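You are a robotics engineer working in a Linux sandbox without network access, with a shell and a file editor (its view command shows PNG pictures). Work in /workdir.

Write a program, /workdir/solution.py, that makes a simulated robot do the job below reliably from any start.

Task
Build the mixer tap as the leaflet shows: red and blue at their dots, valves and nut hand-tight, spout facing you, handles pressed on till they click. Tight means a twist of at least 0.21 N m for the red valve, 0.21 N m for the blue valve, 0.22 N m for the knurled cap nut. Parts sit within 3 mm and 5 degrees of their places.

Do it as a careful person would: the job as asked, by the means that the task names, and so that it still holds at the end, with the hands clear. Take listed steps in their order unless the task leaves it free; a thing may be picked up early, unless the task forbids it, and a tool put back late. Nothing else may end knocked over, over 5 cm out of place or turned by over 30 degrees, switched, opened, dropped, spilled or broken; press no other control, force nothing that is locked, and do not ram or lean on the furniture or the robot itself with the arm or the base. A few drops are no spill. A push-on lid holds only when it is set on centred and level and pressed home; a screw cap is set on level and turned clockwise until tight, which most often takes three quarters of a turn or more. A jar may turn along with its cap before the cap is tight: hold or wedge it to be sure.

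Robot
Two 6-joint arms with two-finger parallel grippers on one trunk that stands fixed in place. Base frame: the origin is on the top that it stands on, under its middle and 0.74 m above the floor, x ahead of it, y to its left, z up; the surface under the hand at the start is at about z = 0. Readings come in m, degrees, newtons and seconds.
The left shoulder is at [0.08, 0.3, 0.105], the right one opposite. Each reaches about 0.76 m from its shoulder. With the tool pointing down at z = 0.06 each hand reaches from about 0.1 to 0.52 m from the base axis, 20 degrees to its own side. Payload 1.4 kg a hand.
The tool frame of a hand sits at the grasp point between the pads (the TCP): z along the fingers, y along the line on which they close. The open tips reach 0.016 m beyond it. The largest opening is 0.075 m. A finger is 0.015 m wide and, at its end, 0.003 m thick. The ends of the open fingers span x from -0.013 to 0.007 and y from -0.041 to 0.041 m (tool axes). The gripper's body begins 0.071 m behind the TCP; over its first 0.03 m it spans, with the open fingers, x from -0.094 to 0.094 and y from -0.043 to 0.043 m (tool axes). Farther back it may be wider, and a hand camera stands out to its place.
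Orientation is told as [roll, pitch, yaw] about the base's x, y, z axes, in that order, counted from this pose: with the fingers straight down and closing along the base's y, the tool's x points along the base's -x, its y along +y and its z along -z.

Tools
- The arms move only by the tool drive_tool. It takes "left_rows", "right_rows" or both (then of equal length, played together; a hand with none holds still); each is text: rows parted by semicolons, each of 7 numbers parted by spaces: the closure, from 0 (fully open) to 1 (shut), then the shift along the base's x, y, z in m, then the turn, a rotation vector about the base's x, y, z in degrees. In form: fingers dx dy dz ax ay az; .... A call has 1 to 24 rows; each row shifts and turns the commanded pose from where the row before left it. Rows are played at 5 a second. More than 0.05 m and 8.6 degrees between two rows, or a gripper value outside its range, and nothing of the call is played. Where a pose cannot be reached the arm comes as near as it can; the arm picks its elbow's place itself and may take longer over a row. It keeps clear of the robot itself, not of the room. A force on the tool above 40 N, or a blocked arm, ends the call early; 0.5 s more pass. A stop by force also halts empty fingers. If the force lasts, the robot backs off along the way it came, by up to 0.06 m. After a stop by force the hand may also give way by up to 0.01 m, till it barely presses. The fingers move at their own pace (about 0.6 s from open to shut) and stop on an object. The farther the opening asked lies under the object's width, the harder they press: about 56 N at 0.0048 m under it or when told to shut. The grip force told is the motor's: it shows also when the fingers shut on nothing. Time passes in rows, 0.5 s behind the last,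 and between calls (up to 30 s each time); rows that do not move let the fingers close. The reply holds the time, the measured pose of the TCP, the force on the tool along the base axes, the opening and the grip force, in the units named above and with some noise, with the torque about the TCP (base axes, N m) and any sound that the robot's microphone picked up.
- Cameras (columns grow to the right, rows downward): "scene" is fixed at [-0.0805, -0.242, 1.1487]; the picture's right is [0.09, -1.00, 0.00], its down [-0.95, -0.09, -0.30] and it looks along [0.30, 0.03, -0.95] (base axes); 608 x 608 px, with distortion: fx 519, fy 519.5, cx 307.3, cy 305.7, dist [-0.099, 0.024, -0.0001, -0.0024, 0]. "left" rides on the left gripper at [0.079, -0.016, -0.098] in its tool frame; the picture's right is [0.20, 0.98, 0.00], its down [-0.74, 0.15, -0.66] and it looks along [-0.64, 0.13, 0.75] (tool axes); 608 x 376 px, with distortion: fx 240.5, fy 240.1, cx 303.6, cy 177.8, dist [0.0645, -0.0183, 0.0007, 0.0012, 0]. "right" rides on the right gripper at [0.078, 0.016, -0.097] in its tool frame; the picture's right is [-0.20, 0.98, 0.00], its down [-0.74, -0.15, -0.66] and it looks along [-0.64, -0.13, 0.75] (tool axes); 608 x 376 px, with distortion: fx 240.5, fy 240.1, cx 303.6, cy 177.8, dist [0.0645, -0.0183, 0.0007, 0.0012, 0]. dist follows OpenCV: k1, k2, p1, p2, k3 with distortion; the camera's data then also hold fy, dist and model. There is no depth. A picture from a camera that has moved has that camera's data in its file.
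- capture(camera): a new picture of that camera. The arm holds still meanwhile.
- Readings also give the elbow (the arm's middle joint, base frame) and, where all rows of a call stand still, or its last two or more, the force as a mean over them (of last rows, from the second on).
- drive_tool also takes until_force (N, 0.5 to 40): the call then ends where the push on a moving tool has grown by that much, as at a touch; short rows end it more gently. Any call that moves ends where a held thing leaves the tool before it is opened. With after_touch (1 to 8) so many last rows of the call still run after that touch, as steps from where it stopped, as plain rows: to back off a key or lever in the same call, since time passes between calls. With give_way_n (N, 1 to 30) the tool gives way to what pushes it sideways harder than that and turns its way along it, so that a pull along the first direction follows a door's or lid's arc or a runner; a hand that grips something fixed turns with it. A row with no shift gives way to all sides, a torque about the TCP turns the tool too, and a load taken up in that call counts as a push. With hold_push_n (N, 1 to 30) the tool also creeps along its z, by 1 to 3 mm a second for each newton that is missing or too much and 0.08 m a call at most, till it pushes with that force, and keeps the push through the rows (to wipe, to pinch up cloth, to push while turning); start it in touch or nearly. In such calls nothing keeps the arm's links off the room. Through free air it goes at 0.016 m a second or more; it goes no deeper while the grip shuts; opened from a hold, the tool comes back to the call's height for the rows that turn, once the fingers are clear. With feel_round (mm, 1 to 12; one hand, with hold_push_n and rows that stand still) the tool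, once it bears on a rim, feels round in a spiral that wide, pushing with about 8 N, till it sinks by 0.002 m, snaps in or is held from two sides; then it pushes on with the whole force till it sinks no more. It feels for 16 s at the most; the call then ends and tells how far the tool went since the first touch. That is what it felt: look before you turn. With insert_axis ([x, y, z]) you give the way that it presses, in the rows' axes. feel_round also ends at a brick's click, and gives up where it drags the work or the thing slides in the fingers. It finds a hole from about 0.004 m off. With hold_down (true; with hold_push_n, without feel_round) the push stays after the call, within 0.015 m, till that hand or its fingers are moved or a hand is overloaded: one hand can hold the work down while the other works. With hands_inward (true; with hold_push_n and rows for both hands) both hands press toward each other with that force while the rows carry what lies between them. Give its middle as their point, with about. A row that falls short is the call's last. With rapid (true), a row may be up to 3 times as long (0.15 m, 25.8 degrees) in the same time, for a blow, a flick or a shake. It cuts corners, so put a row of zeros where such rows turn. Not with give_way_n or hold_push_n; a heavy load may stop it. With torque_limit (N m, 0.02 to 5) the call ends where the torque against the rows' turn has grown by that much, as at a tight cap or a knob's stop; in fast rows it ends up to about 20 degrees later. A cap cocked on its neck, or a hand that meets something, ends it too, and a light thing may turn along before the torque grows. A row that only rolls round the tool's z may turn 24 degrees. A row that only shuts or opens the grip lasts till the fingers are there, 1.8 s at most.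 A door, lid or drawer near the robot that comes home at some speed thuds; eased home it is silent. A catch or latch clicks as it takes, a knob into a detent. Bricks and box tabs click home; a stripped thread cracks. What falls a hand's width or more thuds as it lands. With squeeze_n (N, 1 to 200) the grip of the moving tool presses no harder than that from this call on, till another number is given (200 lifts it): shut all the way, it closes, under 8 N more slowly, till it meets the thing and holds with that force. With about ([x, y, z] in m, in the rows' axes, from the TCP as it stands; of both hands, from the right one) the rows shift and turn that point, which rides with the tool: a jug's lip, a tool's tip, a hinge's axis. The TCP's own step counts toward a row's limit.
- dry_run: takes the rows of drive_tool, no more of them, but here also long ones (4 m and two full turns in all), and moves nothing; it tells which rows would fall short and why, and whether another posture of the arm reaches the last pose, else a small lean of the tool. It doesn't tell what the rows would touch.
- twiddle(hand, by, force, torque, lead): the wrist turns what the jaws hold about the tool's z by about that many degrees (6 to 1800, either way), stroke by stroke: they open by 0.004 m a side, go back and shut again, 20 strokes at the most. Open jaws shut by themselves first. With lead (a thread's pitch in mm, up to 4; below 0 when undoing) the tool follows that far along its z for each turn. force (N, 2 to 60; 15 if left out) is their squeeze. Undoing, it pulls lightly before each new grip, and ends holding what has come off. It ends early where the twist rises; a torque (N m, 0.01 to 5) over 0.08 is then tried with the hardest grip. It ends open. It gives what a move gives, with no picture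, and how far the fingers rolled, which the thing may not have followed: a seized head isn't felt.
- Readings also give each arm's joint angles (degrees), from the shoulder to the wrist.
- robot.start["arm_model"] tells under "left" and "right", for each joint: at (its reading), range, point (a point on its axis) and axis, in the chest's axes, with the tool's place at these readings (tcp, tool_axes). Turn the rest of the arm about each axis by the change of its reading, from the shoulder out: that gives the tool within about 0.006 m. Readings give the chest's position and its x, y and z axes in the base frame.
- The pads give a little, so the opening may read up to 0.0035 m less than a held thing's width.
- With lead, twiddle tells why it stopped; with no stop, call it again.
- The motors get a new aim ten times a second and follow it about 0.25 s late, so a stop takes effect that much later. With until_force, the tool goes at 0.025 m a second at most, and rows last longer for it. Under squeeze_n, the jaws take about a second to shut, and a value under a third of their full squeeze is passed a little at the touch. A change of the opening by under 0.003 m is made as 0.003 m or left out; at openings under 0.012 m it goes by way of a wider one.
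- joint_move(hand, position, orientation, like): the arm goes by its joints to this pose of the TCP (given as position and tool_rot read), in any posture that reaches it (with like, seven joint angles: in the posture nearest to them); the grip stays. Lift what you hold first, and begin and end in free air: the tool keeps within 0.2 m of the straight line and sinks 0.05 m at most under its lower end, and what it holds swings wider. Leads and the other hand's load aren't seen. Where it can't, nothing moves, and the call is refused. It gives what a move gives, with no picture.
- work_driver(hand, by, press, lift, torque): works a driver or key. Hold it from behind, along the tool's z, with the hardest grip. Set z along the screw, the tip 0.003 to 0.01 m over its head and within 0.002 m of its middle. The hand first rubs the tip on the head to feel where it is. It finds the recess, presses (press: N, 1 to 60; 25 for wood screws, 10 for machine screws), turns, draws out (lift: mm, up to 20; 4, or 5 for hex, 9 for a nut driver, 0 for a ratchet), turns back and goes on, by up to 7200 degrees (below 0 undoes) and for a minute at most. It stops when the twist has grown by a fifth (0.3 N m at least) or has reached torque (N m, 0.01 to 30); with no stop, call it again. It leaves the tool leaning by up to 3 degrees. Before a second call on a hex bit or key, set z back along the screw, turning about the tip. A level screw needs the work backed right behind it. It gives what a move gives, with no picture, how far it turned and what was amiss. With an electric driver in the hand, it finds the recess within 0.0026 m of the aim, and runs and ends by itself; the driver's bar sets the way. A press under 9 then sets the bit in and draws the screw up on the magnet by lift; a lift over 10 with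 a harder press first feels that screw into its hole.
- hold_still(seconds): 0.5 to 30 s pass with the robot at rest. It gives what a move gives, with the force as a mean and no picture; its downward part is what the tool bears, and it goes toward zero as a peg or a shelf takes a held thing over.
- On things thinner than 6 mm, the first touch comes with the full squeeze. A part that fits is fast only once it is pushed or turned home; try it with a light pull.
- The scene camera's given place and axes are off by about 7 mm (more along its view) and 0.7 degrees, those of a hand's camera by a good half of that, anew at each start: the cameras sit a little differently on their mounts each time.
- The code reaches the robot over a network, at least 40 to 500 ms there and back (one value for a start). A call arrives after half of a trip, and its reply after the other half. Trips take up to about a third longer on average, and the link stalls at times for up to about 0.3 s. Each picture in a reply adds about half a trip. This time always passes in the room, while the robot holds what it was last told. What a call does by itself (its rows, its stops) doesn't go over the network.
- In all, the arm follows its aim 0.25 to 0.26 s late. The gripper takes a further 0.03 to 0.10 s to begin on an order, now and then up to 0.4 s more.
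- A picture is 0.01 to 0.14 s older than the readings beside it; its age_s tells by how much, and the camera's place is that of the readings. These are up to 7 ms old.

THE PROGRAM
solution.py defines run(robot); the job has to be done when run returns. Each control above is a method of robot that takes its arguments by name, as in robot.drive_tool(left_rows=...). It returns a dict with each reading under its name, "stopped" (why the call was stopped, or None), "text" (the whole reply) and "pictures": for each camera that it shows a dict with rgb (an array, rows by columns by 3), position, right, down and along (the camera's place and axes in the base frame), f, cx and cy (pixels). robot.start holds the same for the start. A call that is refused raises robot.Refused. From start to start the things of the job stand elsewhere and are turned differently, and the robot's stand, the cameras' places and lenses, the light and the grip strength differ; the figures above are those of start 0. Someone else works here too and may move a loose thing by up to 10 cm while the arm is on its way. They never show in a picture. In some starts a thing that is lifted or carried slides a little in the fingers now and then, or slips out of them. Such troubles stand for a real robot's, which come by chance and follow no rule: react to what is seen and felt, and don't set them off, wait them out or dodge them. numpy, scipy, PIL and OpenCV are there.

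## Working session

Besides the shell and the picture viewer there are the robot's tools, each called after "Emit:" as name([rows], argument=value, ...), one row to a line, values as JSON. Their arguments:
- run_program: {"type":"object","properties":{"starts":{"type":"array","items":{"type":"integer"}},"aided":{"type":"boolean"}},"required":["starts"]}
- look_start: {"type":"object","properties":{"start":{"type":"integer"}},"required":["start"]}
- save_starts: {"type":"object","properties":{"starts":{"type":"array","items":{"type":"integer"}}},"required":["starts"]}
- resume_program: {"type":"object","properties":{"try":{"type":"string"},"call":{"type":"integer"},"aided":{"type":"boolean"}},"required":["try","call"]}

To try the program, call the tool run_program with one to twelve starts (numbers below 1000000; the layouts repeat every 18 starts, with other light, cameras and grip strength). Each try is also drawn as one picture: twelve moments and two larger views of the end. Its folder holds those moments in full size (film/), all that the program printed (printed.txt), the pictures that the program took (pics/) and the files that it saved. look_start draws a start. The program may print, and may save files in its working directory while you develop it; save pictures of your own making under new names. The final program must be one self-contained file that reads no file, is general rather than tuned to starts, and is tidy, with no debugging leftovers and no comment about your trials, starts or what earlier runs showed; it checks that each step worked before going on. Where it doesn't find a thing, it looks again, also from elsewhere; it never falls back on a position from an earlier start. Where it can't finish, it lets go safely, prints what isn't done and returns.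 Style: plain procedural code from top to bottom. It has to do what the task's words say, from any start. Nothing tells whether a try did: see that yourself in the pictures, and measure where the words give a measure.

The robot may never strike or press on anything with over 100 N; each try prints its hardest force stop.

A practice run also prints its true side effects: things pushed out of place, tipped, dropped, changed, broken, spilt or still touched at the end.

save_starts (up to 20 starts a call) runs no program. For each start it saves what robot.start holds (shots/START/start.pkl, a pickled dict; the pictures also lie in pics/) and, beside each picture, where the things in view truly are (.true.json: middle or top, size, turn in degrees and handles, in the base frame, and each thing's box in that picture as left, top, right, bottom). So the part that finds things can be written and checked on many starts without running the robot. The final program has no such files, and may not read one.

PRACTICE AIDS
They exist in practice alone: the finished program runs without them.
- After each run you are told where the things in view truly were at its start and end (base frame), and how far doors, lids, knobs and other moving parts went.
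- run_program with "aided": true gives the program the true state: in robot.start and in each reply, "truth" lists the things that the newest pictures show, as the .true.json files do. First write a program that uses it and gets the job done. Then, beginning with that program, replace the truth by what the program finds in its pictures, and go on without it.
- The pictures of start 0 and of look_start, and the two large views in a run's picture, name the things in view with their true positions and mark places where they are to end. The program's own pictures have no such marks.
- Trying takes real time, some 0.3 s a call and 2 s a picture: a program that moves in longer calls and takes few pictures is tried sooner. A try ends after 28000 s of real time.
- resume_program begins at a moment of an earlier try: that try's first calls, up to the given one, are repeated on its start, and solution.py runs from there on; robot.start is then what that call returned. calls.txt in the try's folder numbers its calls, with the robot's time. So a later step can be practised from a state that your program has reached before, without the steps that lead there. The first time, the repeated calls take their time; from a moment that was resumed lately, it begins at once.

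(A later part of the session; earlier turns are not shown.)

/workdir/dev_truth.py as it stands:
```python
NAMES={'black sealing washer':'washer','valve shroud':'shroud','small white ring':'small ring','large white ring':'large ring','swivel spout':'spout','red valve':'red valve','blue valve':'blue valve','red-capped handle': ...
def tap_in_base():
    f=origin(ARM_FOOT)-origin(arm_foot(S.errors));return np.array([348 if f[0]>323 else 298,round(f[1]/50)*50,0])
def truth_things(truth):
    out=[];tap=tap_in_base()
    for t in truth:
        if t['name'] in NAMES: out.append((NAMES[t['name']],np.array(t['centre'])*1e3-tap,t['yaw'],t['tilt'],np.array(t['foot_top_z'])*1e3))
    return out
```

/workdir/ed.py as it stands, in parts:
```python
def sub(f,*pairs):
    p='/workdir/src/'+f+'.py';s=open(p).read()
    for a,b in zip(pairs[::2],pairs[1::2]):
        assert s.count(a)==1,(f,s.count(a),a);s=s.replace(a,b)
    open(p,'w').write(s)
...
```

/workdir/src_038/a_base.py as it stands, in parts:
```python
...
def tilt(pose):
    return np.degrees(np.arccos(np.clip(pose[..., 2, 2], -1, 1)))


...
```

```bash
cd /workdir; grep -n "doubtful" -r src; sed -n 1,400p src/h_handle.py
```

```text
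src/h_handle.py:70:    if sort.falls and found.share > 0.5 and item.doubtful:
# ---------------------------------------------------------------- taking and putting down

def settle(pose, point, across, up, tries):
    """Glides to a pose again and again until a point of the tool is about this near its place; returns what is left."""
    for slack in 1 + 0.3 * np.arange(tries):
        went = glide(pose)
        off = carry(tool(), point) - carry(pose, point)
        note("  settle", off, S.reading["right_force"])  #D
        check_hold()
        if length(off) > 3 and (not went or length(np.array(S.reading["right_force"])) > 18):
            nudge(off)
            raise Failed("the hand met something")
        if length(off[:2]) < across * slack**0.5 and abs(off[2]) < up * slack:
            break
    return off


def lower(depth, give, step=3.0):
    """Lowers the hand by this much, unless it lags by more than give; returns how far it lags."""
    def height():
        return carry(tool(), FINGER_TIP * UP)[2]

    top, asked = height(), 0.0
    while top - height() < depth - 0.6 and asked - (top - height()) < give:
        way = min(step, depth - (top - height()) + 0.8)
        nudge(-way * UP, 4.1)
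        asked += way
        note("  lower", asked, top - height(), S.reading["right_force"])  #D
        check_hold()
    return asked - (top - height())


def forget(item):
    S.lost_at = carry(item.pose, item.kind.middle)
    S.things = [other for other in S.things if other is not item]


def doubt(item):
    S.in_vain.append((item.kind.name, carry(item.pose, item.kind.middle)))


def check_fall(view, item, found, hiding):
    """Fails if a part of chrome shows much better with its axis another way, and notes that way."""
    sort = item.kind
    others = fits_round(view, sort, carry(found.pose, sort.middle), sort.falls + [(0, 0)], hiding)
    other = max(others, key=lambda other: other.evidence)
    clearer = other.edges > 0.4 and other.evidence > 1.2 * max(found.evidence, 0) + 0.5
    note("other", tilt(other.pose), other.edges, other.evidence, "against", tilt(found.pose), found.evidence)  #D
    if clearer and tilt(inverse(found.pose) @ other.pose) > 30:
        item.pose = grounded(sort, other.pose)
        raise Failed("the %s lies otherwise than it seemed" % sort.name)


def inspect(item, first):
    """Measures a loose thing from where the hand is, unless it is hidden; fails if it is not there."""
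    view, sort, hiding = look(), item.kind, screens(item)
    pivot, starts = shift(carry(item.pose, sort.middle)), [item.pose]
    if first:
        starts = [shift(near) @ pivot @ spin(2, yaw) @ inverse(pivot) @ item.pose
                  for near in grid((-4, 4), (-4, 4), [0]) for yaw in ((0, -8, 8) if sort.symmetry else [0])]
    lean, up = (3, 1.2) if tilt(item.pose) > 2 else (0.3, 0.4 if sort.form is SHROUD else 1.2)
    across = 2.5 if first else 1.5
    found = fit([view], sort.form, likeliest(view, sort, starts, hiding), [lean, lean, 8, across, across, up],
                pivot, hiding, item.pose, (3, 2, 1.5, 1.5))
    scored(view, sort, found, hiding)
    note("inspect", sort.name, found.score, found.edges, found.match, found.share, found.x)  #D
    keep(view, "inspect", [(sort.name, found.pose)])  #D
    if found.share < 0.3:
        return
    if sort.falls and found.share > 0.5 and item.doubtful:
        check_fall(view, item, found, hiding)
    if found.score < min(0.2, 0.55 * item.score) and found.edges < (0.5 if first else 0.3):
        doubt(item)
        forget(item)
        raise Failed("the %s is no longer where it was" % sort.name)
    item.pose = found.pose


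def check_hold():
    """Fails if the held part has left the fingers, or if they now hold it at another place."""
    item = S.held
    if item and S.opening < 2.5:
        item.pose, S.held = tool() @ S.hold, None
        forget(item)
        raise Failed("the %s slipped out of the fingers" % item.kind.name)
    if item and abs(S.opening - S.grip_opening) > 3:
        raise Failed("the %s slid in the fingers" % item.kind.name)


def grip_frame(view):
    """A frame in the held part, between the pads, with y across them and z away from the camera."""
    point = carry(S.hold, S.grip.point)
    ray = point - origin(true_mount(S.errors))
    return view.tool @ shift(point) @ spin(1, azimuth(ray[[2, 0]]))


def fit_hold(view, hiding, slide, swing, bank, reach):
    """Fits the held part, supposing that it has slid down, swung and banked by so much since the last look."""
    sort = S.held.kind
    wobble, deep = 5 if sort.height < 6 else 1.5, sort.form in (SHROUD, SPOUT) and reach > 2
    spread = np.array([wobble, 8, wobble, 3, 0.4, 3 if deep else 1.5])
    last, pivot = lifted(view.tool @ S.hold, -slide), grip_frame(view)
    start = pivot @ motion([0, swing, bank, 0, 0, 0]) @ inverse(pivot) @ last
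    if sort.symmetry:
        start, _ = best_pose(view, sort.form, start @ spin(2, np.arange(-16, 16.1, 0.5)), hiding)
    depths = np.linspace(-1.5, 1.5, 11) if deep else np.linspace(-0.5, 0.5, 3)
    slips = pivot @ shift(grid(np.arange(-reach, reach + 0.1, 0.75), (-0.6, 0, 0.6), reach * depths))
    start, _ = best_pose(view, sort.form, slips @ inverse(pivot) @ start, hiding)
    found = scored(view, sort, fit([view], sort.form, start, spread, pivot, hiding, last, (2.5, 2, 1.5, 1.5)), hiding)
    edge_on = sort.height < 6 and abs(found.pose[:3, 2] @ pivot[:3, 2]) < 0.14
    found.worth = 2 * found.evidence - 3 * length(found.x / spread) - 0.6 * slide - 99 * (edge_on or not found.count)
    found.slide = slide  #D
    return found


def measure_hold(view, hiding=None, afresh=False):
    """Measures how the part sits between the fingers, with a wider search afresh or where it shows less well."""
    check_hold()
    sort = S.held.kind
    found = fit_hold(view, hiding, 0, 0, 0, 1.5)
    if afresh or found.edges < 0.88 * S.hold_edges:
        banks, slides = grid([0], np.arange(-16, 17, 8), (-15, 15)), grid((6, 12, 18), np.arange(-24, 25, 8), [0])
        slips = np.r_[grid([0], np.arange(-24, 25, 4), [0]), banks if sort.height < 6 else slides]
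        found = max([found] + [fit_hold(view, hiding, *slip, 6) for slip in slips], key=lambda found: found.worth)
    S.hold, S.held.pose, S.hold_edges = inverse(view.tool) @ found.pose, found.pose, found.edges
    note("hold", sort.name, found.edges, found.match, found.slide, found.x, S.opening, "bank", np.degrees(S.hold[1, 2]))  #D
    keep(view, "hold", [(sort.name, found.pose)])  #D
    askew = abs(S.hold[1, 2]) > 0.17 or (hiding is not None and found.edges < 0.45 - 0.05 * len(S.tried))
    if found.match < 0.3 or (sort.height < 6 and askew):
        raise Failed("the %s sits badly in the fingers" % sort.name)


def shut_on(item, grip):
    """Shuts the fingers on a part; the pads bring it to their middle and square it."""
    hold, wide = inverse(tool()) @ item.pose, S.opening
    point, axis = carry(hold, grip.point), (hold @ grip.frame)[:3, 2]
    skew = np.cross(axis, unit(axis * [1, 0, 1])) * (item.kind.height > 6)
    set_opening(0, squeeze_n=item.kind.squeeze)
    note("gripped", S.opening, S.reading["right_gripper_force"], point)  #D
    if not -4 < S.opening - grip.width < 2.5:
        set_opening(wide)
        doubt(item)
        if doubts(item.kind, item.pose) > 1:
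            forget(item)
        raise Failed("the fingers did not shut on the %s as they should" % item.kind.name)
    S.hold = motion([*np.degrees(skew), point[0], -grip.aside, point[2]]) @ shift(-point) @ hold
    S.held, S.grip, S.grip_opening, S.hold_edges = item, grip, S.opening, np.inf


def take(plan):
    """Takes a part as planned, after two looks from close by, and lifts it."""
    item = plan.item
    hold = inverse(plan.pick) @ item.pose
    point, blocks = carry(hold, plan.grip.point), blocks_of(item)
    top = max(b[7] for b, gap in zip(blocks, distances(carry(item.pose, plan.grip.point), blocks))
              if gap < 0 or item.kind.symmetry != 1)
    note("take", item.kind.name, "lean", plan.lean, "cost", plan.cost, plan.grip.point, plan.grip.width, plan.grip.reach, plan.gap, 'slack', S.slack, joints_for(plan.pick))  #D
    S.tried.append(plan.pick)
    set_opening(plan.grip.width + 2 * plan.gap)
    travel(joints_for(lifted(plan.pick, min(top + 38 - plan.pick[2, 3], 70))))
    inspect(item, True)
    settle(lifted(item.pose @ inverse(hold), max(top + 19 - plan.pick[2, 3], 10) if top < 35 else 22), point, 2, 3, 2)
    inspect(item, False)
    settle(lifted(item.pose @ inverse(hold), 5), point, 9, 9, 1)
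    if length(settle(item.pose @ inverse(hold), point, 1.2, 0.7, 9)) > 3:
        raise Failed("the fingers did not get round the %s" % item.kind.name)
    if not plan.grip.reach:
        lower(2.5, 4, 2)
    shut_on(item, plan.grip)
    pin = distances(origin(item.pose) * [1, 1, 0], ROOM[3:7]).min() < 0
    withdraw(max(40, (STUD_TOP + 14 - item.pose[2, 3]) * pin))
    measure_hold(look())


def placing_pose(goals, rise):
    """The easiest pose of the tool that brings the part, as it is held, to one of the goals."""
    blocks = nearby(obstacles(), origin(goals[0]))
    for extra in (0, 2, 5, 10, 20):
        places = lifted(goals @ inverse(S.hold), extra)
        costs = place_costs(places, rise - extra, S.grip.width, blocks) + swivel_costs(S.held.kind, goals)
        if np.isfinite(costs.min()):
            return lifted(places[costs.argmin()], -extra)
    raise Failed("the %s can't be brought to its place as it is held" % S.held.kind.name)


def let_go(rise):
    S.held.pose = tool() @ S.hold
    S.held = None
    set_opening(min(S.opening + 9, 75))
    withdraw(rise)


def put_down(goals):
    """Sets the held part down gently on the table."""
    travel(joints_for(lifted(placing_pose(goals, 40), 40)))
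    measure_hold(look())
    settle(lifted(placing_pose(goals, 40), 6), np.zeros(3), 3, 3, 2)
    lower(12, 5)
    let_go(45)


def put_away():
    """Sets the held part down at a free spot by feel, since it may hang lower than was last seen."""
    item, balls = S.held, balls_of(S.held.kind)
    for pitch, spot in itertools.product((0, 25, -25, 50, -50), free_spots(item)):
        hand, blocks = tool() @ spin(1, pitch), nearby(obstacles(), spot)
        points = carry(hand @ S.hold, balls[:, :3])
        underside = np.r_[points.mean(0)[:2], (points[:, 2] - balls[:, 3]).min()]
        hovers = shift(spot + 35 * UP) @ spin(2, np.arange(0, 360, 15)) @ shift(-underside) @ hand
        costs = place_costs(lifted(hovers, -15), 15, S.grip.width, blocks)
        costs[clearances(lifted(hovers, -35) @ S.hold, balls, blocks[1:]).min(1) < 8] = np.inf
        if np.isfinite(costs.min()) and try_travel(joints_for(hovers[costs.argmin()])):
            lower(45, 8, 4)
            let_go(45)
            forget(item)
        if not S.held:
            return
    raise Failed("there is no place to put the %s down" % item.kind.name)


def free_hand():
    """Gets the hand empty and clear of things."""
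    if S.held:
        S.grip_opening = S.opening
        check_hold()
    elif S.closure == 1 and S.opening > 2.5:
        set_opening(S.opening + 10)
    for _ in range(3):
        if arm_room(S.q[None], moving_balls(), obstacles()).min() < (30 if S.held else 15):
            withdraw(35)
    if S.held:
        put_away()
```

```bash
cd /workdir; python - <<'E'
from ed import *
sub('h_handle', "and item.doubtful:", "and (sort.symmetry != 1 or tilt(item.pose) > 20):")
E
grep -n "falls" src/*.py; sed -n 1,400p src/i_steps.py
```

```text
src/d_shapes.py:41:def kind(name, form, height, grips=(), paint=(), squeeze=200, colour=None, symmetry=0, falls=()):
src/d_shapes.py:48:    return Record(name=name, form=form, height=height, grips=grips, squeeze=squeeze, falls=falls,
src/d_shapes.py:87:         falls=[(slope, roll) for slope in (90, 55, 25) for roll in (84, -84)]),
src/d_shapes.py:89:           falls=[(63, 45), (106, 45), (180, 0)]) for colour in SOCKETS],
src/d_shapes.py:90:    kind("shroud", SHROUD, 46.4, SHROUD_GRIPS, [("plain", rim(14, 46))], falls=[(90, 0), (180, 0)]),
src/d_shapes.py:91:    kind("nut", NUT, 22, NUT_GRIPS, [("plain", np.r_[rim(4, 21.5), rim(11, 20.5)])], falls=[(90, 0), (172, 0)])]}
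src/f_find.py:130:    lean, up = (0.2, 0.15) if sort.falls and tilt(pose) < 12 else (3, 2)
src/f_find.py:145:    paint = 0.7 if sort.falls and tilt(found.pose) > 40 else paint_share(view, sort, found.pose)
src/f_find.py:242:def fits_round(view, sort, place, falls, hiding):
src/f_find.py:243:    """Fits a part round a place, for each of these falls at its likeliest turns, and end for end."""
src/f_find.py:245:    for slope, roll in falls:
src/f_find.py:265:            finds += fits_round(view, sort, place, sort.falls, hiding)
src/f_find.py:312:    return not (sort.falls and (on_peg or middle[1] > OTHER_KIT - 20))
src/f_find.py:351:        add_things(views, sort, [standing_finds] + [toppled_finds] * bool(sort.falls), strictness * sort.least)
src/g_plan.py:97:        cost += np.clip(1 - abs(lean - END_ON) / 35, 0, 1) * 3 * bool(sort.falls)
src/g_plan.py:143:    fall = sort.falls[int(sort.symmetry == 1 and item.pose[2, 1] < 0)] if sort.falls else (90, 0)
src/g_plan.py:146:    may_stand = bool(sort.falls) and sort.symmetry != 1
src/h_handle.py:45:    others = fits_round(view, sort, carry(found.pose, sort.middle), sort.falls + [(0, 0)], hiding)
src/h_handle.py:70:    if sort.falls and found.share > 0.5 and (sort.symmetry != 1 or tilt(item.pose) > 20):
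# ---------------------------------------------------------------- putting parts on the tap

def step(name, site, seat, entry, clear, stop, rest=None, pinch=False):
    """Heights of a part's foot: at its seat, where it meets its pin, over the pin's tip, and where it is let go.

    rest is where it then lies, if it has to be screwed or pressed to its seat.
    A ring that has only a low edge to guide it is centred by a pinch.
    """
    return Record(kind=KINDS[name], site=np.array([*site, 0.0]), seat=seat, entry=entry, clear=clear, stop=stop,
                  rest=rest or seat, pinch=pinch)


POST = (0, 0)
STEPS = (
    [step("washer", at, SOCKET_TOP, BOSS_TOP, BOSS_TOP, SOCKET_TOP, pinch=True) for at in SOCKETS.values()]
    + [step(colour + " valve", at, 70.2, BOSS_TOP, BOSS_TOP, 74.3, 75) for colour, at in SOCKETS.items()]
    + [step("shroud", at, 62.6, 87, 132, 62.6) for at in SOCKETS.values()]
    + [step("small ring", at, 109.5, 132, 132, 118) for at in SOCKETS.values()]
    + [step("large ring", POST, 62.6, POST_TOP, STUD_TOP, 72), step("spout", POST, 66.7, POST_TOP, STUD_TOP, 66.7),
       step("large ring", POST, 115.3, STUD_TOP, STUD_TOP, 118, pinch=True),
       step("nut", POST, 118.5, STUD_TOP, STUD_TOP, 127, 127)]
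    + [step(colour + " handle", at, 113.7, 132, 132, 120, 115) for colour, at in SOCKETS.items()])
SPOUT_STEP, NUT_STEP = STEPS[9], STEPS[11]
SPOUT_YAWS = 180 + np.array([0, -15, 15, -30, 30, -45, 45, -60, 60])


def part_pose(job, height, yaw=180):
    return shift(job.site + height * UP) @ spin(2, yaw)


def goal_poses(job):
    return part_pose(job, job.stop, SPOUT_YAWS if job.kind.symmetry == 1 else np.arange(0, 360, 10))


def hover_height(job):
    return job.clear + 12 - job.stop


def assembly(without=None):
    """The outline of the tap with the parts that are on it."""
    parts = [item for item in S.things if item.fitted and item is not without]
    forms = [(TAP, np.eye(4))] + [(item.kind.form, item.pose) for item in parts]
    return Record(edges=np.concatenate([moved_lines(form.edges, pose) for form, pose in forms]),
                  sides=np.concatenate([moved_lines(form.sides, pose) for form, pose in forms]),
                  solids=np.concatenate([moved_solids(form.solids, pose) for form, pose in forms]))


def locate_tap(view, job, item):
    """Where the tap seems to be from here, by the arm's readings; the item may hide some of it."""
    form, hiding = assembly(item), moved_solids(item.kind.form.solids, item.pose)
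    pose, _ = best_pose(view, form, shift(grid(*[np.arange(-6, 6.1)] * 2, (-3, 0, 3))), hiding)
    found = fit([view], form, pose, [1.5, 1.5, 1.5, 3, 3, 2], shift(job.site + job.entry * UP), hiding, np.eye(4))
    note("tap", found.match, found.count, found.x)  #D
    keep(view, "tap", [("tap", found.pose)])  #D
    return found.pose if found.match > 0.4 and found.count > 40 else np.eye(4)


def sight(job, afresh=False):
    """Looks at the held part and the tap; returns where the tap seems to be."""
    view = look()
    S.held.pose = view.tool @ S.hold
    tap = locate_tap(view, job, S.held)
    measure_hold(view, moved_solids(assembly(S.held).solids, tap), afresh)
    assist(view, tap)  #D
    return tap


def held_pose(tap):
    """The held part's pose in the tap's frame."""
    return inverse(tap) @ tool() @ S.hold


def line_up(job, tap, height, yaw, offset, across, tries):
    """Holds the part upright with its foot at this height over its place."""
    settle(tap @ shift(offset) @ part_pose(job, height, yaw) @ inverse(S.hold), origin(S.hold), across, 2, tries)


def best_aim(ray, stops):
    """How far aside to aim a part that has stopped at these points, counted from the mouth of its place.

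    What the camera tells of a held part is least sure along its ray.
    """
    noise = np.random.default_rng(0).normal(size=(2000, 4))
    errors = np.resize([0.8, 0.8, 0.8, 2.4], (2000, 1)) * noise[:, :3] + 2.2 * noise[:, 3:] * ray

    def chances(aims):
        return np.exp(-0.5 * (length((aims[:, None] - errors)[..., :2]) / 1.1) ** 2)

    if not stops:
        return np.zeros(3)
    odds = np.prod(1 - 0.8 * chances(np.array(stops)), axis=0)
    odds *= 0.05 + np.exp(-0.5 * ((np.mean(stops, axis=0)[2] + 1 - errors[:, 2]) / 1.6) ** 2)
    aims = grid(*[np.arange(-5, 5.1, 0.5)] * 2, [0])
    return aims[np.argmax(chances(aims) @ odds)]


def peck(job, tap, leeway):
    """Lowers the held part; tells whether it got into its place, and where it first stopped, counted from the mouth."""
    thin, inside = job.kind.height < 6, max(job.entry - 6, job.stop + 1.5)
    lag = lower(held_pose(tap)[2, 3] - max(inside - 2.5, job.stop - 1.5), 5)
    stop = origin(held_pose(tap)) - job.site - job.entry * UP
    note("pecked", stop, "inside", inside - job.entry)  #D
    if held_pose(tap)[2, 3] < inside + leeway:
        if lag < 4 or not thin:
            lag += lower(held_pose(tap)[2, 3] - job.stop - 5, 7 - max(lag, 0), 8)
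            lag += lower(held_pose(tap)[2, 3] - job.stop + 3 * (not thin), 5 if thin else 6)
        tap = sight(job)
        note("inserted", origin(held_pose(tap)) - job.site, tilt(held_pose(tap)), "lag", lag)  #D
        if held_pose(tap)[2, 3] < max(job.entry - 4, job.stop + 4):
            if thin and lag > 3:
                nudge((lag - 1) * UP)
            return True, stop
    nudge((max(job.entry + 4 - held_pose(tap)[2, 3], 4) + max(lag, 5)) * UP)
    return False, stop


def enter_by_sight(job, tap, yaw, ray):
    """Lowers the held part, and tries a little aside where it meets the edge; tells whether it went in.

    A washer that is held by its wall is let go just above its seat, since a finger is in its hole.
    """
    stops, drift = [], np.zeros(3)
    while len(stops) < 12:
        offset = best_aim(ray, stops) - drift / (len(stops) + 1)
        if job.clear > job.entry:
            line_up(job, tap, job.entry + 5, yaw, offset, 1.5, 2)
        tap = sight(job, len(stops) % 3 == 2)
        line_up(job, tap, job.entry + (2 if S.grip.aside else 3), yaw, offset, 0.6, 6)
        note("peck", offset[0], offset[1], origin(held_pose(tap)) - job.site - job.entry * UP)  #D
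        went_in, stop = (True, None) if S.grip.aside else peck(job, tap, min(0.7 * len(stops), 1.4) * job.pinch)
        if went_in:
            return True
        stops.append(stop)
        drift += (stop - offset) * [1, 1, 0]
    return False


def enter_by_feel(job, tap, yaw, ray):
    """The same for a part that sinks too little for the camera to tell: the pin's tip is felt first, off centre."""
    tap = sight(job)
    line_up(job, tap, job.entry + 5, yaw, 6 * unit(tool()[:3, 1] * [1, 1, 0]), 1.2, 3)
    lag = lower(14, 8)
    note("felt tip", origin(held_pose(tap)) - job.site - job.entry * UP, lag, S.reading["right_force"])  #D
    error = held_pose(tap)[2, 3] - job.entry
    tap = shift(error / ray[2] * ray) @ tap
    stops, drift = [], np.zeros(3)
    while len(stops) < 10 and abs(error) < 6:
        offset = best_aim(ray, stops) - drift / (len(stops) + 1)
        nudge((job.entry + 4 - held_pose(tap)[2, 3] + lag) * UP)
        line_up(job, tap, job.entry + 3, yaw, offset, 0.6, 6)
        note("peck", *offset[:2], origin(held_pose(tap)) - job.site - job.entry * UP)  #D
        lag = lower(12, 9)
        stops.append(origin(held_pose(tap)) - job.site - job.entry * UP)
        note("pecked", stops[-1], lag, S.reading["right_force"])  #D
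        if held_pose(tap)[2, 3] < job.stop + 0.3:
            return held_pose(tap)[2, 3] > job.stop - 3.5
        drift += (stops[-1] - offset) * [1, 1, 0]
    return False


def insert(job):
    """Brings the held part onto its pin or into its hole, and lets it go there."""
    place = placing_pose(goal_poses(job), hover_height(job))
    yaw = yaw_of(place @ S.hold)
    travel(joints_for(lifted(place, hover_height(job))))
    tap = sight(job, True)
    line_up(job, tap, job.clear + 6, yaw, np.zeros(3), 1.5, 2)
    ray = unit(origin(tool() @ S.hold) - origin(tool() @ CAMERA_MOUNT))
    enter = enter_by_feel if job is NUT_STEP else enter_by_sight
    if not enter(job, tap, yaw, ray):
        raise Failed("the %s did not go into its place" % job.kind.name)
    S.held.fitted = job
    let_go(max(job.clear + FINGER_TIP + 10 - tool()[2, 3], 20))


def centre_ring(job, item):
    """Pinches a ring lightly across its last grip, so that it drops over the edge that it may hang on."""
    width = job.kind.grips[0].width
    grip = grip_at(job.kind.height / 2, width, 4)
    across = azimuth(-tool()[:3, 0]) + np.array([90, -90, 75, -75, 105, -105, 60, -60])
    poses = np.concatenate([part_pose(job, job.seat, across) @ grasp(grip, lean) for lean in range(-20, 31, 5)])
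    costs = place_costs(poses, 22, width + 4, nearby(obstacles(item), job.site))
    costs += np.resize(abs(wrap(2 * (across - across[0]))) / 30, len(poses))
    note("pinch", costs.min(), joints_for(poses[costs.argmin()]))  #D
    if np.isfinite(costs.min()):
        set_opening(width + 12)
        travel(joints_for(lifted(poses[costs.argmin()], 22)))
        settle(locate_tap(look(), job, item) @ poses[costs.argmin()], FINGER_TIP * UP, 0.7, 1, 7)
        set_opening(0, squeeze_n=5)
        note("pinched", S.opening)  #D
        set_opening(width + 12)
        withdraw(25)


def likely_seats(job, yaw):
    """Groups of poses in which a part may lie on its place: at any height, askew, leaning on its pin or swivelled."""
    seats = [part_pose(job, z, yaw) for z in np.arange(job.seat - 3, job.clear + 3, 1.0)]
    if job.pinch:
        seats += [part_pose(job, job.seat + rise, heading) @ shift([off, 0, 0]) @ spin(1, slope)
                  for heading in range(0, 360, 30)
                  for off, slope, rise in ((3, 6, 2), (4.5, 12, 1.5), (5, 18, 1), (7, 25, 0))]
    elif job.kind.height < 6:
        hole, outer = job.kind.radii[[0, -1]]
        for heading, slope in grid(range(0, 360, 15), (50, 62, 74)):
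            cos, sin = np.cos(np.radians(slope)), np.sin(np.radians(slope))
            foot = shift([hole - 0.6 + outer * cos, 0, outer * sin])
            seats.append(part_pose(job, job.seat, heading) @ foot @ spin(1, slope))
    if job.kind.symmetry == 1:
        seats += [part_pose(job, job.seat, yaw + swivel) for swivel in (-50, -25, 25, 50)]
    turns = spin(2, np.arange(-14, 14.1, 1.5) if job.kind.symmetry else [0])
    return [((shift(grid(*[(-1, 0, 1)] * 2, [0])) @ seat)[:, None] @ turns).reshape(-1, 4, 4) for seat in seats]


def measure_fitted(job, item):
    """Measures how a part sits on the tap; returns where the tap seems to be and how well the part shows."""
    view, sort = look(), job.kind
    tap = locate_tap(view, job, item)
    hiding = moved_solids(assembly(item).solids, tap)
    poses = [best_pose(view, sort.form, tap @ seats, hiding) for seats in likely_seats(job, yaw_of(item.pose))]
    pose = max(poses, key=lambda best: best[1] - 0.08 * (tilt(inverse(tap) @ best[0]) > 1))[0]
    lean = 1 if sort.symmetry == 1 else 4
    found = fit([view], sort.form, pose, [lean, lean, 3, 0.7, 0.7, 1.5], None, hiding, None, (2, 1.5, 1.5))
    item.pose = inverse(tap) @ scored(view, sort, found, hiding).pose
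    note("fitted", sort.name, found.score, found.match, found.share, origin(item.pose) - job.site - job.seat * UP, "tilt", tilt(item.pose), "yaw", yaw_of(item.pose))  #D
    keep(view, "fitted", [(sort.name, found.pose)])  #D
    truth_of(item)  #D
    return tap, found.score


def look_from(place, points):
    """Brings the camera as near to a place as it can get with these points in its picture."""
    q = lookouts()
    seen, _, eyes = in_sight(q, points)
    travel(q[np.argmin(length(origin(eyes) - place) + 600 * (1 - seen.mean(1)) + 0.1 * abs(q - S.q).max(1))])


def give_up(job, item):
    """Counts a part that is not on its place as lost, most likely before the tap."""
    forget(item)
    S.lost_at = job.site - [20, 0, 0]


def check_seat(job, item):
    """Makes sure, from a second side if need be, that a part lies level and low enough on its place."""
    least, across, slope = (0.5, 2.4, 5) if job.kind.name == "washer" else (0.25, 3.5, 7)
    for side in (None, (-110, 0, 240), (-60, 90, 240)):
        if side:
            look_from(job.site + side, job.site + grid((-30, 30), (-30, 30), (job.seat, job.clear)))
        _, score = measure_fitted(job, item)
        off = origin(item.pose) - job.site - job.rest * UP
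        if score > least and length(off[:2]) < across and off[2] < 5 and tilt(item.pose) < slope:
            return
    item.fitted = None
    if score < 0.25:
        give_up(job, item)
    raise Failed("the %s does not sit in its place" % job.kind.name)


# ---------------------------------------------------------------- screwing, swivelling and pressing

TIGHT = 0.45  # N m as the motors tell it: the twist that is asked for, and the joints' friction on top
TUBE_GRIP = grip_at(62, 15, 7, shift([92, 0, 0]))


def plan_strokes(job, item):
    """The pose of the hand, on the part, from which it can turn it farthest, and that angle."""
    grip, best = job.kind.grips[0], None
    headings = bearing(job.site) + np.arange(90, -106, -5)
    blocks = nearby(obstacles(item), job.site)
    for lean in (0, 5, 10, 15, 20, 26, 32, 40):
        poses = part_pose(job, (job.seat + job.stop) / 2, headings) @ grasp(grip, lean)
        good = np.isfinite(pose_costs(poses, 6, grip.width + 12, blocks)) & (abs(joints_for(poses)[:, 5]) < 106)
        for usable, run_of in itertools.groupby(range(len(good)), good.__getitem__):
            places = list(run_of)
            if usable and len(places) > 7 and (best is None or len(places) - 0.4 * lean > best[0]):
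                best = len(places) - 0.4 * lean, poses[places[0]], 5.0 * (len(places) - 4)
    if best is None:
        raise Failed("there is no room to turn the %s" % job.kind.name)
    return best[1:]


def turn(centre, angle, step, **options):
    """Turns the hand about an upright axis; counterclockwise from above."""
    angles = np.linspace(0, angle, int(abs(angle) / step) + 2)
    path = joints_for(shift(centre) @ spin(2, angles) @ shift(-centre) @ tool())
    return play(path[:np.argmax(np.r_[np.isnan(path).any(1), True])], **options)


def turned_from(pose):
    """How far the hand has turned clockwise from a pose."""
    return (yaw_of(pose @ inverse(tool())) + 60) % 360 - 60


def stroke_down(centre, stroke):
    """Turns the gripped part clockwise, by small steps once it resists; tells whether it got tight."""
    start, twists = tool(), [0.0]
    if turn(centre, -stroke, 6, torque_limit=0.25):
        return False
    while turned_from(start) < stroke and len(twists) < stroke / 2 and S.opening > 5:
        turn(centre, -3, 4)
        twists.append(S.reading["right_moment"][2])
        if min(twists[-2:]) > TIGHT:
            note("twists", twists[-12:])  #D
            return True
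    note("twists", len(twists), max(twists))  #D
    return False


def screw_down(job, item):
    """Turns a part clockwise, stroke by stroke, until it is tight."""
    start, stroke = plan_strokes(job, item)
    grip = job.kind.grips[0]
    width, rise = grip.width, job.kind.height - grip.point[2] + grip.reach + 10
    note("strokes", stroke, 180 - tilt(start), joints_for(start))  #D
    set_opening(width + 12)
    travel(joints_for(raised(start, rise)))
    for _ in range(int(3200 / stroke)):
        centre = carry(locate_tap(look(), job, item), job.site + start[2, 3] * UP)
        tap = shift(centre - job.site - start[2, 3] * UP)
        if length(settle(tap @ start, np.zeros(3), 1, 1, 4)) > 5:
            raise Failed("the fingers did not get round the %s" % job.kind.name)
        set_opening(0, squeeze_n=200)
        if S.opening < width / 2:
            give_up(job, item)
        if abs(S.opening - width) > 4:
            raise Failed("the %s was not gripped" % job.kind.name)
        nudge(-1.5 * UP)
        tight = stroke_down(centre, stroke)
        note("stroke", turned_from(tap @ start), tight, S.opening, S.reading["right_moment"], origin(inverse(tap) @ tool()) - job.site)  #D
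        set_opening(width + 12)
        if tight:
            withdraw(rise)
            item.pose = part_pose(job, job.seat)
            return
        turn(centre, turned_from(tap @ start), 7.5)
    raise Failed("the %s did not get tight" % job.kind.name)


def swivel(job, item, tap):
    """Takes the spout by its tube and turns it toward the robot."""
    goal = part_pose(job, job.seat)
    holds = np.array([grasp(TUBE_GRIP, lean, heading) for heading in (0, 180) for lean in range(-30, 41, 10)])
    blocks = nearby(obstacles(item), job.site) + blocks_of(item)[:1]
    costs = sum(place_costs(pose @ holds, 30, 30, blocks) for pose in (item.pose, goal))
    if not np.isfinite(costs.min()):
        raise Failed("there is no room to swivel the spout")
    hold = holds[costs.argmin()]
    set_opening(34)
    travel(joints_for(lifted(tap @ item.pose @ hold, 30)))
    settle(tap @ item.pose @ hold, np.zeros(3), 1.5, 1.5, 3)
    set_opening(0, squeeze_n=20)
    turn(carry(tap, job.site + 100 * UP), wrap(180 - yaw_of(item.pose)), 1.5)
    settle(tap @ goal @ hold, np.zeros(3), 1, 5, 3)
    note("swivelled", S.opening, S.reading["right_force"])  #D
    item.pose = goal
    set_opening(34)
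    withdraw(35)


def aim_spout(job, item, slack):
    """Swivels the spout until it faces the robot; tells whether it had to be moved."""
    moved = False
    for tries in range(7):
        pose, aside = item.pose, S.chance.normal(0, 30, 3) * (tries > 0)
        look_from(carry(pose, [70, 0, 220]) + aside, carry(pose, [(x, 0, z) for x, z in TUBE_PATH] + [(-25, 0, 50)]))
        tap, score = measure_fitted(job, item)
        item.pose = part_pose(job, job.seat, yaw_of(item.pose)) if score > 0.35 else pose
        if score > 0.35:
            if abs(wrap(180 - yaw_of(item.pose))) < slack:
                return moved
            swivel(job, item, tap)
            moved = True
    raise Failed("the spout does not face the robot")


def press_home(job, item):
    """Presses on a handle's cap with the shut fingers until it clicks."""
    blocks = nearby(obstacles(item), job.site)
    top = job.seat + job.kind.height + 2
    holds = np.array([grasp(grip_at(0, 0, 0), lean) for lean in range(10, 41, 5)])
    poses = part_pose(job, top, bearing(job.site)) @ holds
    pose = poses[np.argmax(np.isfinite(pose_costs(poses, 10, 0, blocks)))]
    set_opening(0, squeeze_n=20)
    travel(joints_for(raised(pose, 25)))
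    settle(lifted(locate_tap(look(), job, item) @ pose, 4), FINGER_TIP * UP, 1, 2, 3)
    for pushes in range(1, 21):
        went = nudge(-7 * UP, 3.6)
        note("press", carry(tool(), FINGER_TIP * UP) - job.site, S.reading["right_force"], said())  #D
        clicked = any(sound in S.reading["text"] for sound in ("snap", "click"))
        if clicked or not went or S.reading["right_force"][2] > 36:
            break
    nudge(7 * pushes * went * UP)
    withdraw(40)
    set_opening(50)
    if not clicked:
        raise Failed("the %s did not click" % job.kind.name)
```

```bash
cd /workdir; cat src/j_run.py; cat mk.py; cat t9.py
```

```text
# ---------------------------------------------------------------- the whole job

def move_aside(plan):
    on_its_head = tilt(plan.item.pose) > 135 and plan.item.kind.height > 6
    take(plan)
    put_down(alike(plan.item.kind, plan.goal))
    if on_its_head and tilt(plan.goal) > 1:
        forget(plan.item)


def find_missing(sorts):
    """Looks the table over again, and from close by where a part was lost, until parts of these kinds are known."""
    for radius, strictness in ((110, 1), (200, 0.8), (300, 0.65)):
        if any(missing(sort) for sort in sorts):
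            take_stock(survey(np.zeros(3), 1000, 14) + survey(S.lost_at, radius, 5), strictness)


def prepare():
    """Moves the parts that can't go straight to their places, or that the growing tap would shield."""
    find_missing(KINDS.values())
    for item in [item for item in S.things if item.kind.name in KINDS]:
        last = max(i for i, job in enumerate(STEPS) if job.kind is item.kind)
        coming = [b for job in STEPS[:last] for b in blocks_of(thing(job.kind, part_pose(job, job.seat)))]
        direct = [plan.cost for plan in easiest(fitting_plans(item, item.pose, STEPS[last], coming))] + [np.inf]
        note("prepare", item.kind.name, direct[0])  #D
        if direct[0] > 9 and item.kind.height > 6:
            plans = moving_plans(item, STEPS[last], coming)
            if plans and plans[0].cost < direct[0] + 2:
                move_aside(plans[0])


def next_plan(job):
    """The best way to take a part for the step, and whether it brings the part to its place.

    Where there is none, the fingers may brush what is next to the part.
    """
    items = known(job.kind.name)
    for slack in (0, 4, 9):
        S.slack = slack
        direct = [plan for item in items for plan in easiest(fitting_plans(item, item.pose, job))]
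        easy = any(plan.cost < 12 for plan in direct)
        moves = [] if easy else [plan for item in items for plan in moving_plans(item, job)[:1]]
        if direct + moves:
            plan = min(direct + moves, key=lambda plan: plan.cost + 2 * (plan in moves))
            return plan, plan in direct
    doubt(items[0])
    forget(items[0])
    raise Failed("the %s can't be taken where it is" % job.kind.name)


def fetch(job):
    """Gets a part for the step into the hand, in a grasp that can bring it to its place."""
    for _ in range(4):
        find_missing(KINDS.values())
        if not known(job.kind.name):
            S.lost_at, S.in_vain = job.site, []
            raise Failed("the %s was not found" % job.kind.name)
        plan, direct = next_plan(job)
        if direct:
            return take(plan)
        move_aside(plan)
    raise Failed("the %s could not be turned the right way" % job.kind.name)


def fitted_by(job):
    return next((item for item in S.things if item.fitted is job), None)


def fit_part(job):
    """Does one step of the leaflet, or what is left of it."""
    if not fitted_by(job) and missing(job.kind) and length((S.lost_at - job.site)[:2]) < 15:
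        S.things.append(thing(job.kind, part_pose(job, job.rest), job))
    if not fitted_by(job):
        fetch(job)
        insert(job)
        if job.pinch:
            centre_ring(job, fitted_by(job))
    item = fitted_by(job)
    check_seat(job, item)
    item.pose = part_pose(job, job.rest, yaw_of(item.pose))
    if job.kind.name.endswith(("valve", "nut")):
        screw_down(job, item)
    if job is SPOUT_STEP:
        aim_spout(job, item, 4)
    if job is NUT_STEP:
        keep_spout_aimed()
    if job.kind.name.endswith("handle"):
        press_home(job, item)
    item.pose = part_pose(job, job.seat, yaw_of(item.pose))


def keep_spout_aimed():
    """Swivels the spout back if it has been turned, and then makes sure that the nut is still tight."""
    for _ in range(3):
        if not aim_spout(SPOUT_STEP, fitted_by(SPOUT_STEP), 2.5):
            return
        screw_down(NUT_STEP, fitted_by(NUT_STEP))


def persist(action, *arguments):
    """Does something, and when it goes wrong frees the hand and tries again."""
    S.tried = []
    for tries in range(10):
        try:
            if tries:
                free_hand()
            return action(*arguments)
        except (Failed, ValueError, IndexError) as problem:
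            print("Trouble:", problem)
            note("TROUBLE", problem, traceback.format_exc() if not isinstance(problem, Failed) else "")  #D
    raise Failed("it went wrong too often")


def get_ready():
    """Finds the tap, learns the arm's errors and finds the parts."""
    views = calibrate() + survey(np.zeros(3), 1000, 14)
    checkpoint("cal")  #D
    take_stock(views, 1)
    S.unknown = 0
    checkpoint("det")  #D


def begin(robot):
    S.robot, S.closure, S.held, S.lost_at, S.things, S.clutter = robot, 0.0, None, np.zeros(3), [], []
    S.unknown, S.leaflet, S.table_tone = 85, leaflet_blocks(shift([190, 0, 0]), 330), 0
    S.first_views, S.first_places, S.first_busy, S.in_vain, S.slack = [], [], 0, [], 0
    S.foot_guess, S.errors, S.chance = origin(ARM_FOOT), np.zeros(24), np.random.default_rng(0)
    take_reading(robot.start)


def park():
    """Leaves the hand empty, open and high over the table."""
    free_hand()
    set_opening(75)
    travel(HIGH_POSTURES[1] + [S.q[0], 0, 0, 0, 0, 0])


def run(robot):
    begin(robot)
    left = list(STEPS)
    try:
        raise_hands()
        persist(get_ready)
        persist(prepare)
        while left:
            persist(fit_part, left[0])
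            left.pop(0)
        persist(keep_spout_aimed)
        print("The tap is built.")
    except Failed as problem:
        print("Not done, since %s: %s." % (problem, ", ".join(job.kind.name for job in left) or "aiming the spout"))
    try:
        persist(park)
    except Failed:
        print("The hand could not be brought clear.")


import sys,glob,base64,zlib
def core(): return ''.join(open(f).read() for f in sorted(glob.glob('/workdir/src/*.py')))
if __name__=='__main__':
    s=core()
    if sys.argv[1]=='final':
        s='\n'.join(l for l in s.split('\n') if not l.rstrip().endswith('#D')).rstrip()+'\n'
    else:
        st=repr(base64.b64encode(zlib.compress(open(sys.argv[2],'rb').read())).decode()) if len(sys.argv)>2 else None
        s+=open('/workdir/dev_head.py').read()+open(sys.argv[1]).read()+f'\ndef run(robot): dev_run(robot,body,{st})\n'
    compile(s,'solution.py','exec');open('/workdir/solution.py','w').write(s)
def body(robot):
    if not hasattr(S,'q'): begin(robot);raise_hands();persist(get_ready)
    if S.lost_at is None: S.lost_at=np.zeros(3)
    if not hasattr(S,'done'): persist(prepare);S.done=0;checkpoint('prep')
    while S.done<len(STEPS):
        job=STEPS[S.done];note('=== STEP',S.done,job.kind.name)
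        persist(fit_part,job);S.done+=1;checkpoint('s%d'%S.done)
    persist(keep_spout_aimed);persist(park);print('all done')
```

```bash
cd /workdir; python mk.py t9.py; rm -rf src_041; cp -r src src_041; cat dev_head.py
```

```text
# ---- development harness
import pickle,time,traceback,os,io,base64,zlib
np.set_printoptions(precision=2,suppress=True,linewidth=220)
LOG=io.StringIO()
def note(*a):
    print('[%d]'%getattr(getattr(S,'robot',None),'count',0),*[round(float(x),2) if isinstance(x,(float,np.floating)) else x for x in a],file=LOG)
Record.score=1.0;S.slack=0;S.first_views=[];S.first_places=[];S.first_busy=0;S.in_vain=[]
class Spy:
    def __init__(s,robot,count=0): s._r=robot;s.count=count;s.start=robot.start;s.Refused=robot.Refused;s.log=[];s.truth=robot.start.get('truth')
    def __getattr__(s,name):
        def f(**kw):
            r=getattr(s._r,name)(**kw);s.count+=1
            if r.get('truth'): s.truth=r['truth']
            l={k:v for k,v in r.items() if k!='pictures'};l['pictures']={k:{a:b for a,b in c.items() if a!='rgb'} for k,c in (r.get('pictures') or {}).items()}
            s.log.append(dict(n=s.count,name=name,kw=kw,reply=l,errors=getattr(S,'errors',None),foot=getattr(S,'foot_guess',None)));return r
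        return f
class Pk(pickle.Pickler):
    def persistent_id(s,o):
        if isinstance(o,Record) and hasattr(o,'grips'): return ('kind',o.name)
        if isinstance(o,Record) and hasattr(o,'seat'): return ('job',STEPS.index(o))
        if o is Record: return ('cls','')
class Un(pickle.Unpickler):
    def persistent_load(s,p): return Record if p[0]=='cls' else STEPS[p[1]] if p[0]=='job' else {**KINDS,'tray':TRAY,'rest':REST}[p[1]]
def checkpoint(name):
    d={k:v for k,v in vars(S).items() if k not in ('robot','first_views')}
    d['reading']={k:v for k,v in d['reading'].items() if k!='pictures'}
    v=d.get('open_view')
    if v: d['open_view']=Record(free=v.free,lens=v.lens,dist=v.dist)
    with open('cp_%s.pkl'%name,'wb') as f: Pk(f).dump((S.robot.count,d))
    note('checkpoint',name)
def dev_run(robot,body,state=None):
    t0=time.time();c0=time.process_time();count=0;S.clutter=[];S.lost_at=np.zeros(3);S.tried=[];S.chance=np.random.default_rng(0);S.first_views=[];S.first_places=[];S.first_busy=0;S.in_vain=[]
    if state: count,d=Un(io.BytesIO(zlib.decompress(base64.b64decode(state)))).load();vars(S).update(d)
    spy=Spy(robot,count);S.robot=spy
    try: body(spy)
    except Exception: e=traceback.format_exc();note(e);print(e[-900:])
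    finally:
        print('calls',spy.count,'real %.0f cpu %.0f'%(time.time()-t0,time.process_time()-c0))
        pickle.dump(spy.log,open('calls.pkl','wb'));open('log.txt','w').write(LOG.getvalue());pickle.dump(KEPT,open('kept.pkl','wb'))
KEPT=[]
def keep(view,tag,items):
    KEPT.append(dict(call=view.call,tag=tag,items=items,hold=getattr(S,'hold',None),truth=S.robot.truth,held=S.held.kind.name if S.held else None,things=[(i.kind.name,i.pose,bool(i.fitted)) for i in S.things]))

exec(open('/workdir/dev_truth.py').read())
ASSIST=False
def said(): return [l for l in S.reading['text'].split('\n') if not l.startswith(('left','right','chest','t:'))]
def truth_near(sort,pose):
    est=carry(pose,sort.middle if sort.name!='spout' else SPOUT_MID);T=[t for t in truth_things(S.robot.truth or []) if t[0]==sort.name]
    return est,(min(T,key=lambda t:length(t[1]-est)) if T else None)
def truth_of(item):
    est,t=truth_near(item.kind,item.pose)
    if t: note('   TRUE',t[1],'est-true',est-t[1],'tilt',t[3],'yaw',t[2])
def assist(view,tap):
    P=held_pose(tap);est,t=truth_near(S.held.kind,P)
    if t:
        ray=unit(est-origin(inverse(tap)@view.eye));d=(est-t[1])@ray
        note('   HELD est-true',est-t[1],'along ray %.1f'%d,'tilt %.1f true %s'%(tilt(P),t[3]))
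        if ASSIST and S.held.kind.name!='spout': S.hold=inverse(view.tool)@tap@shift(-d*ray)@P
SPOUT_MID=[54,0,38]
```

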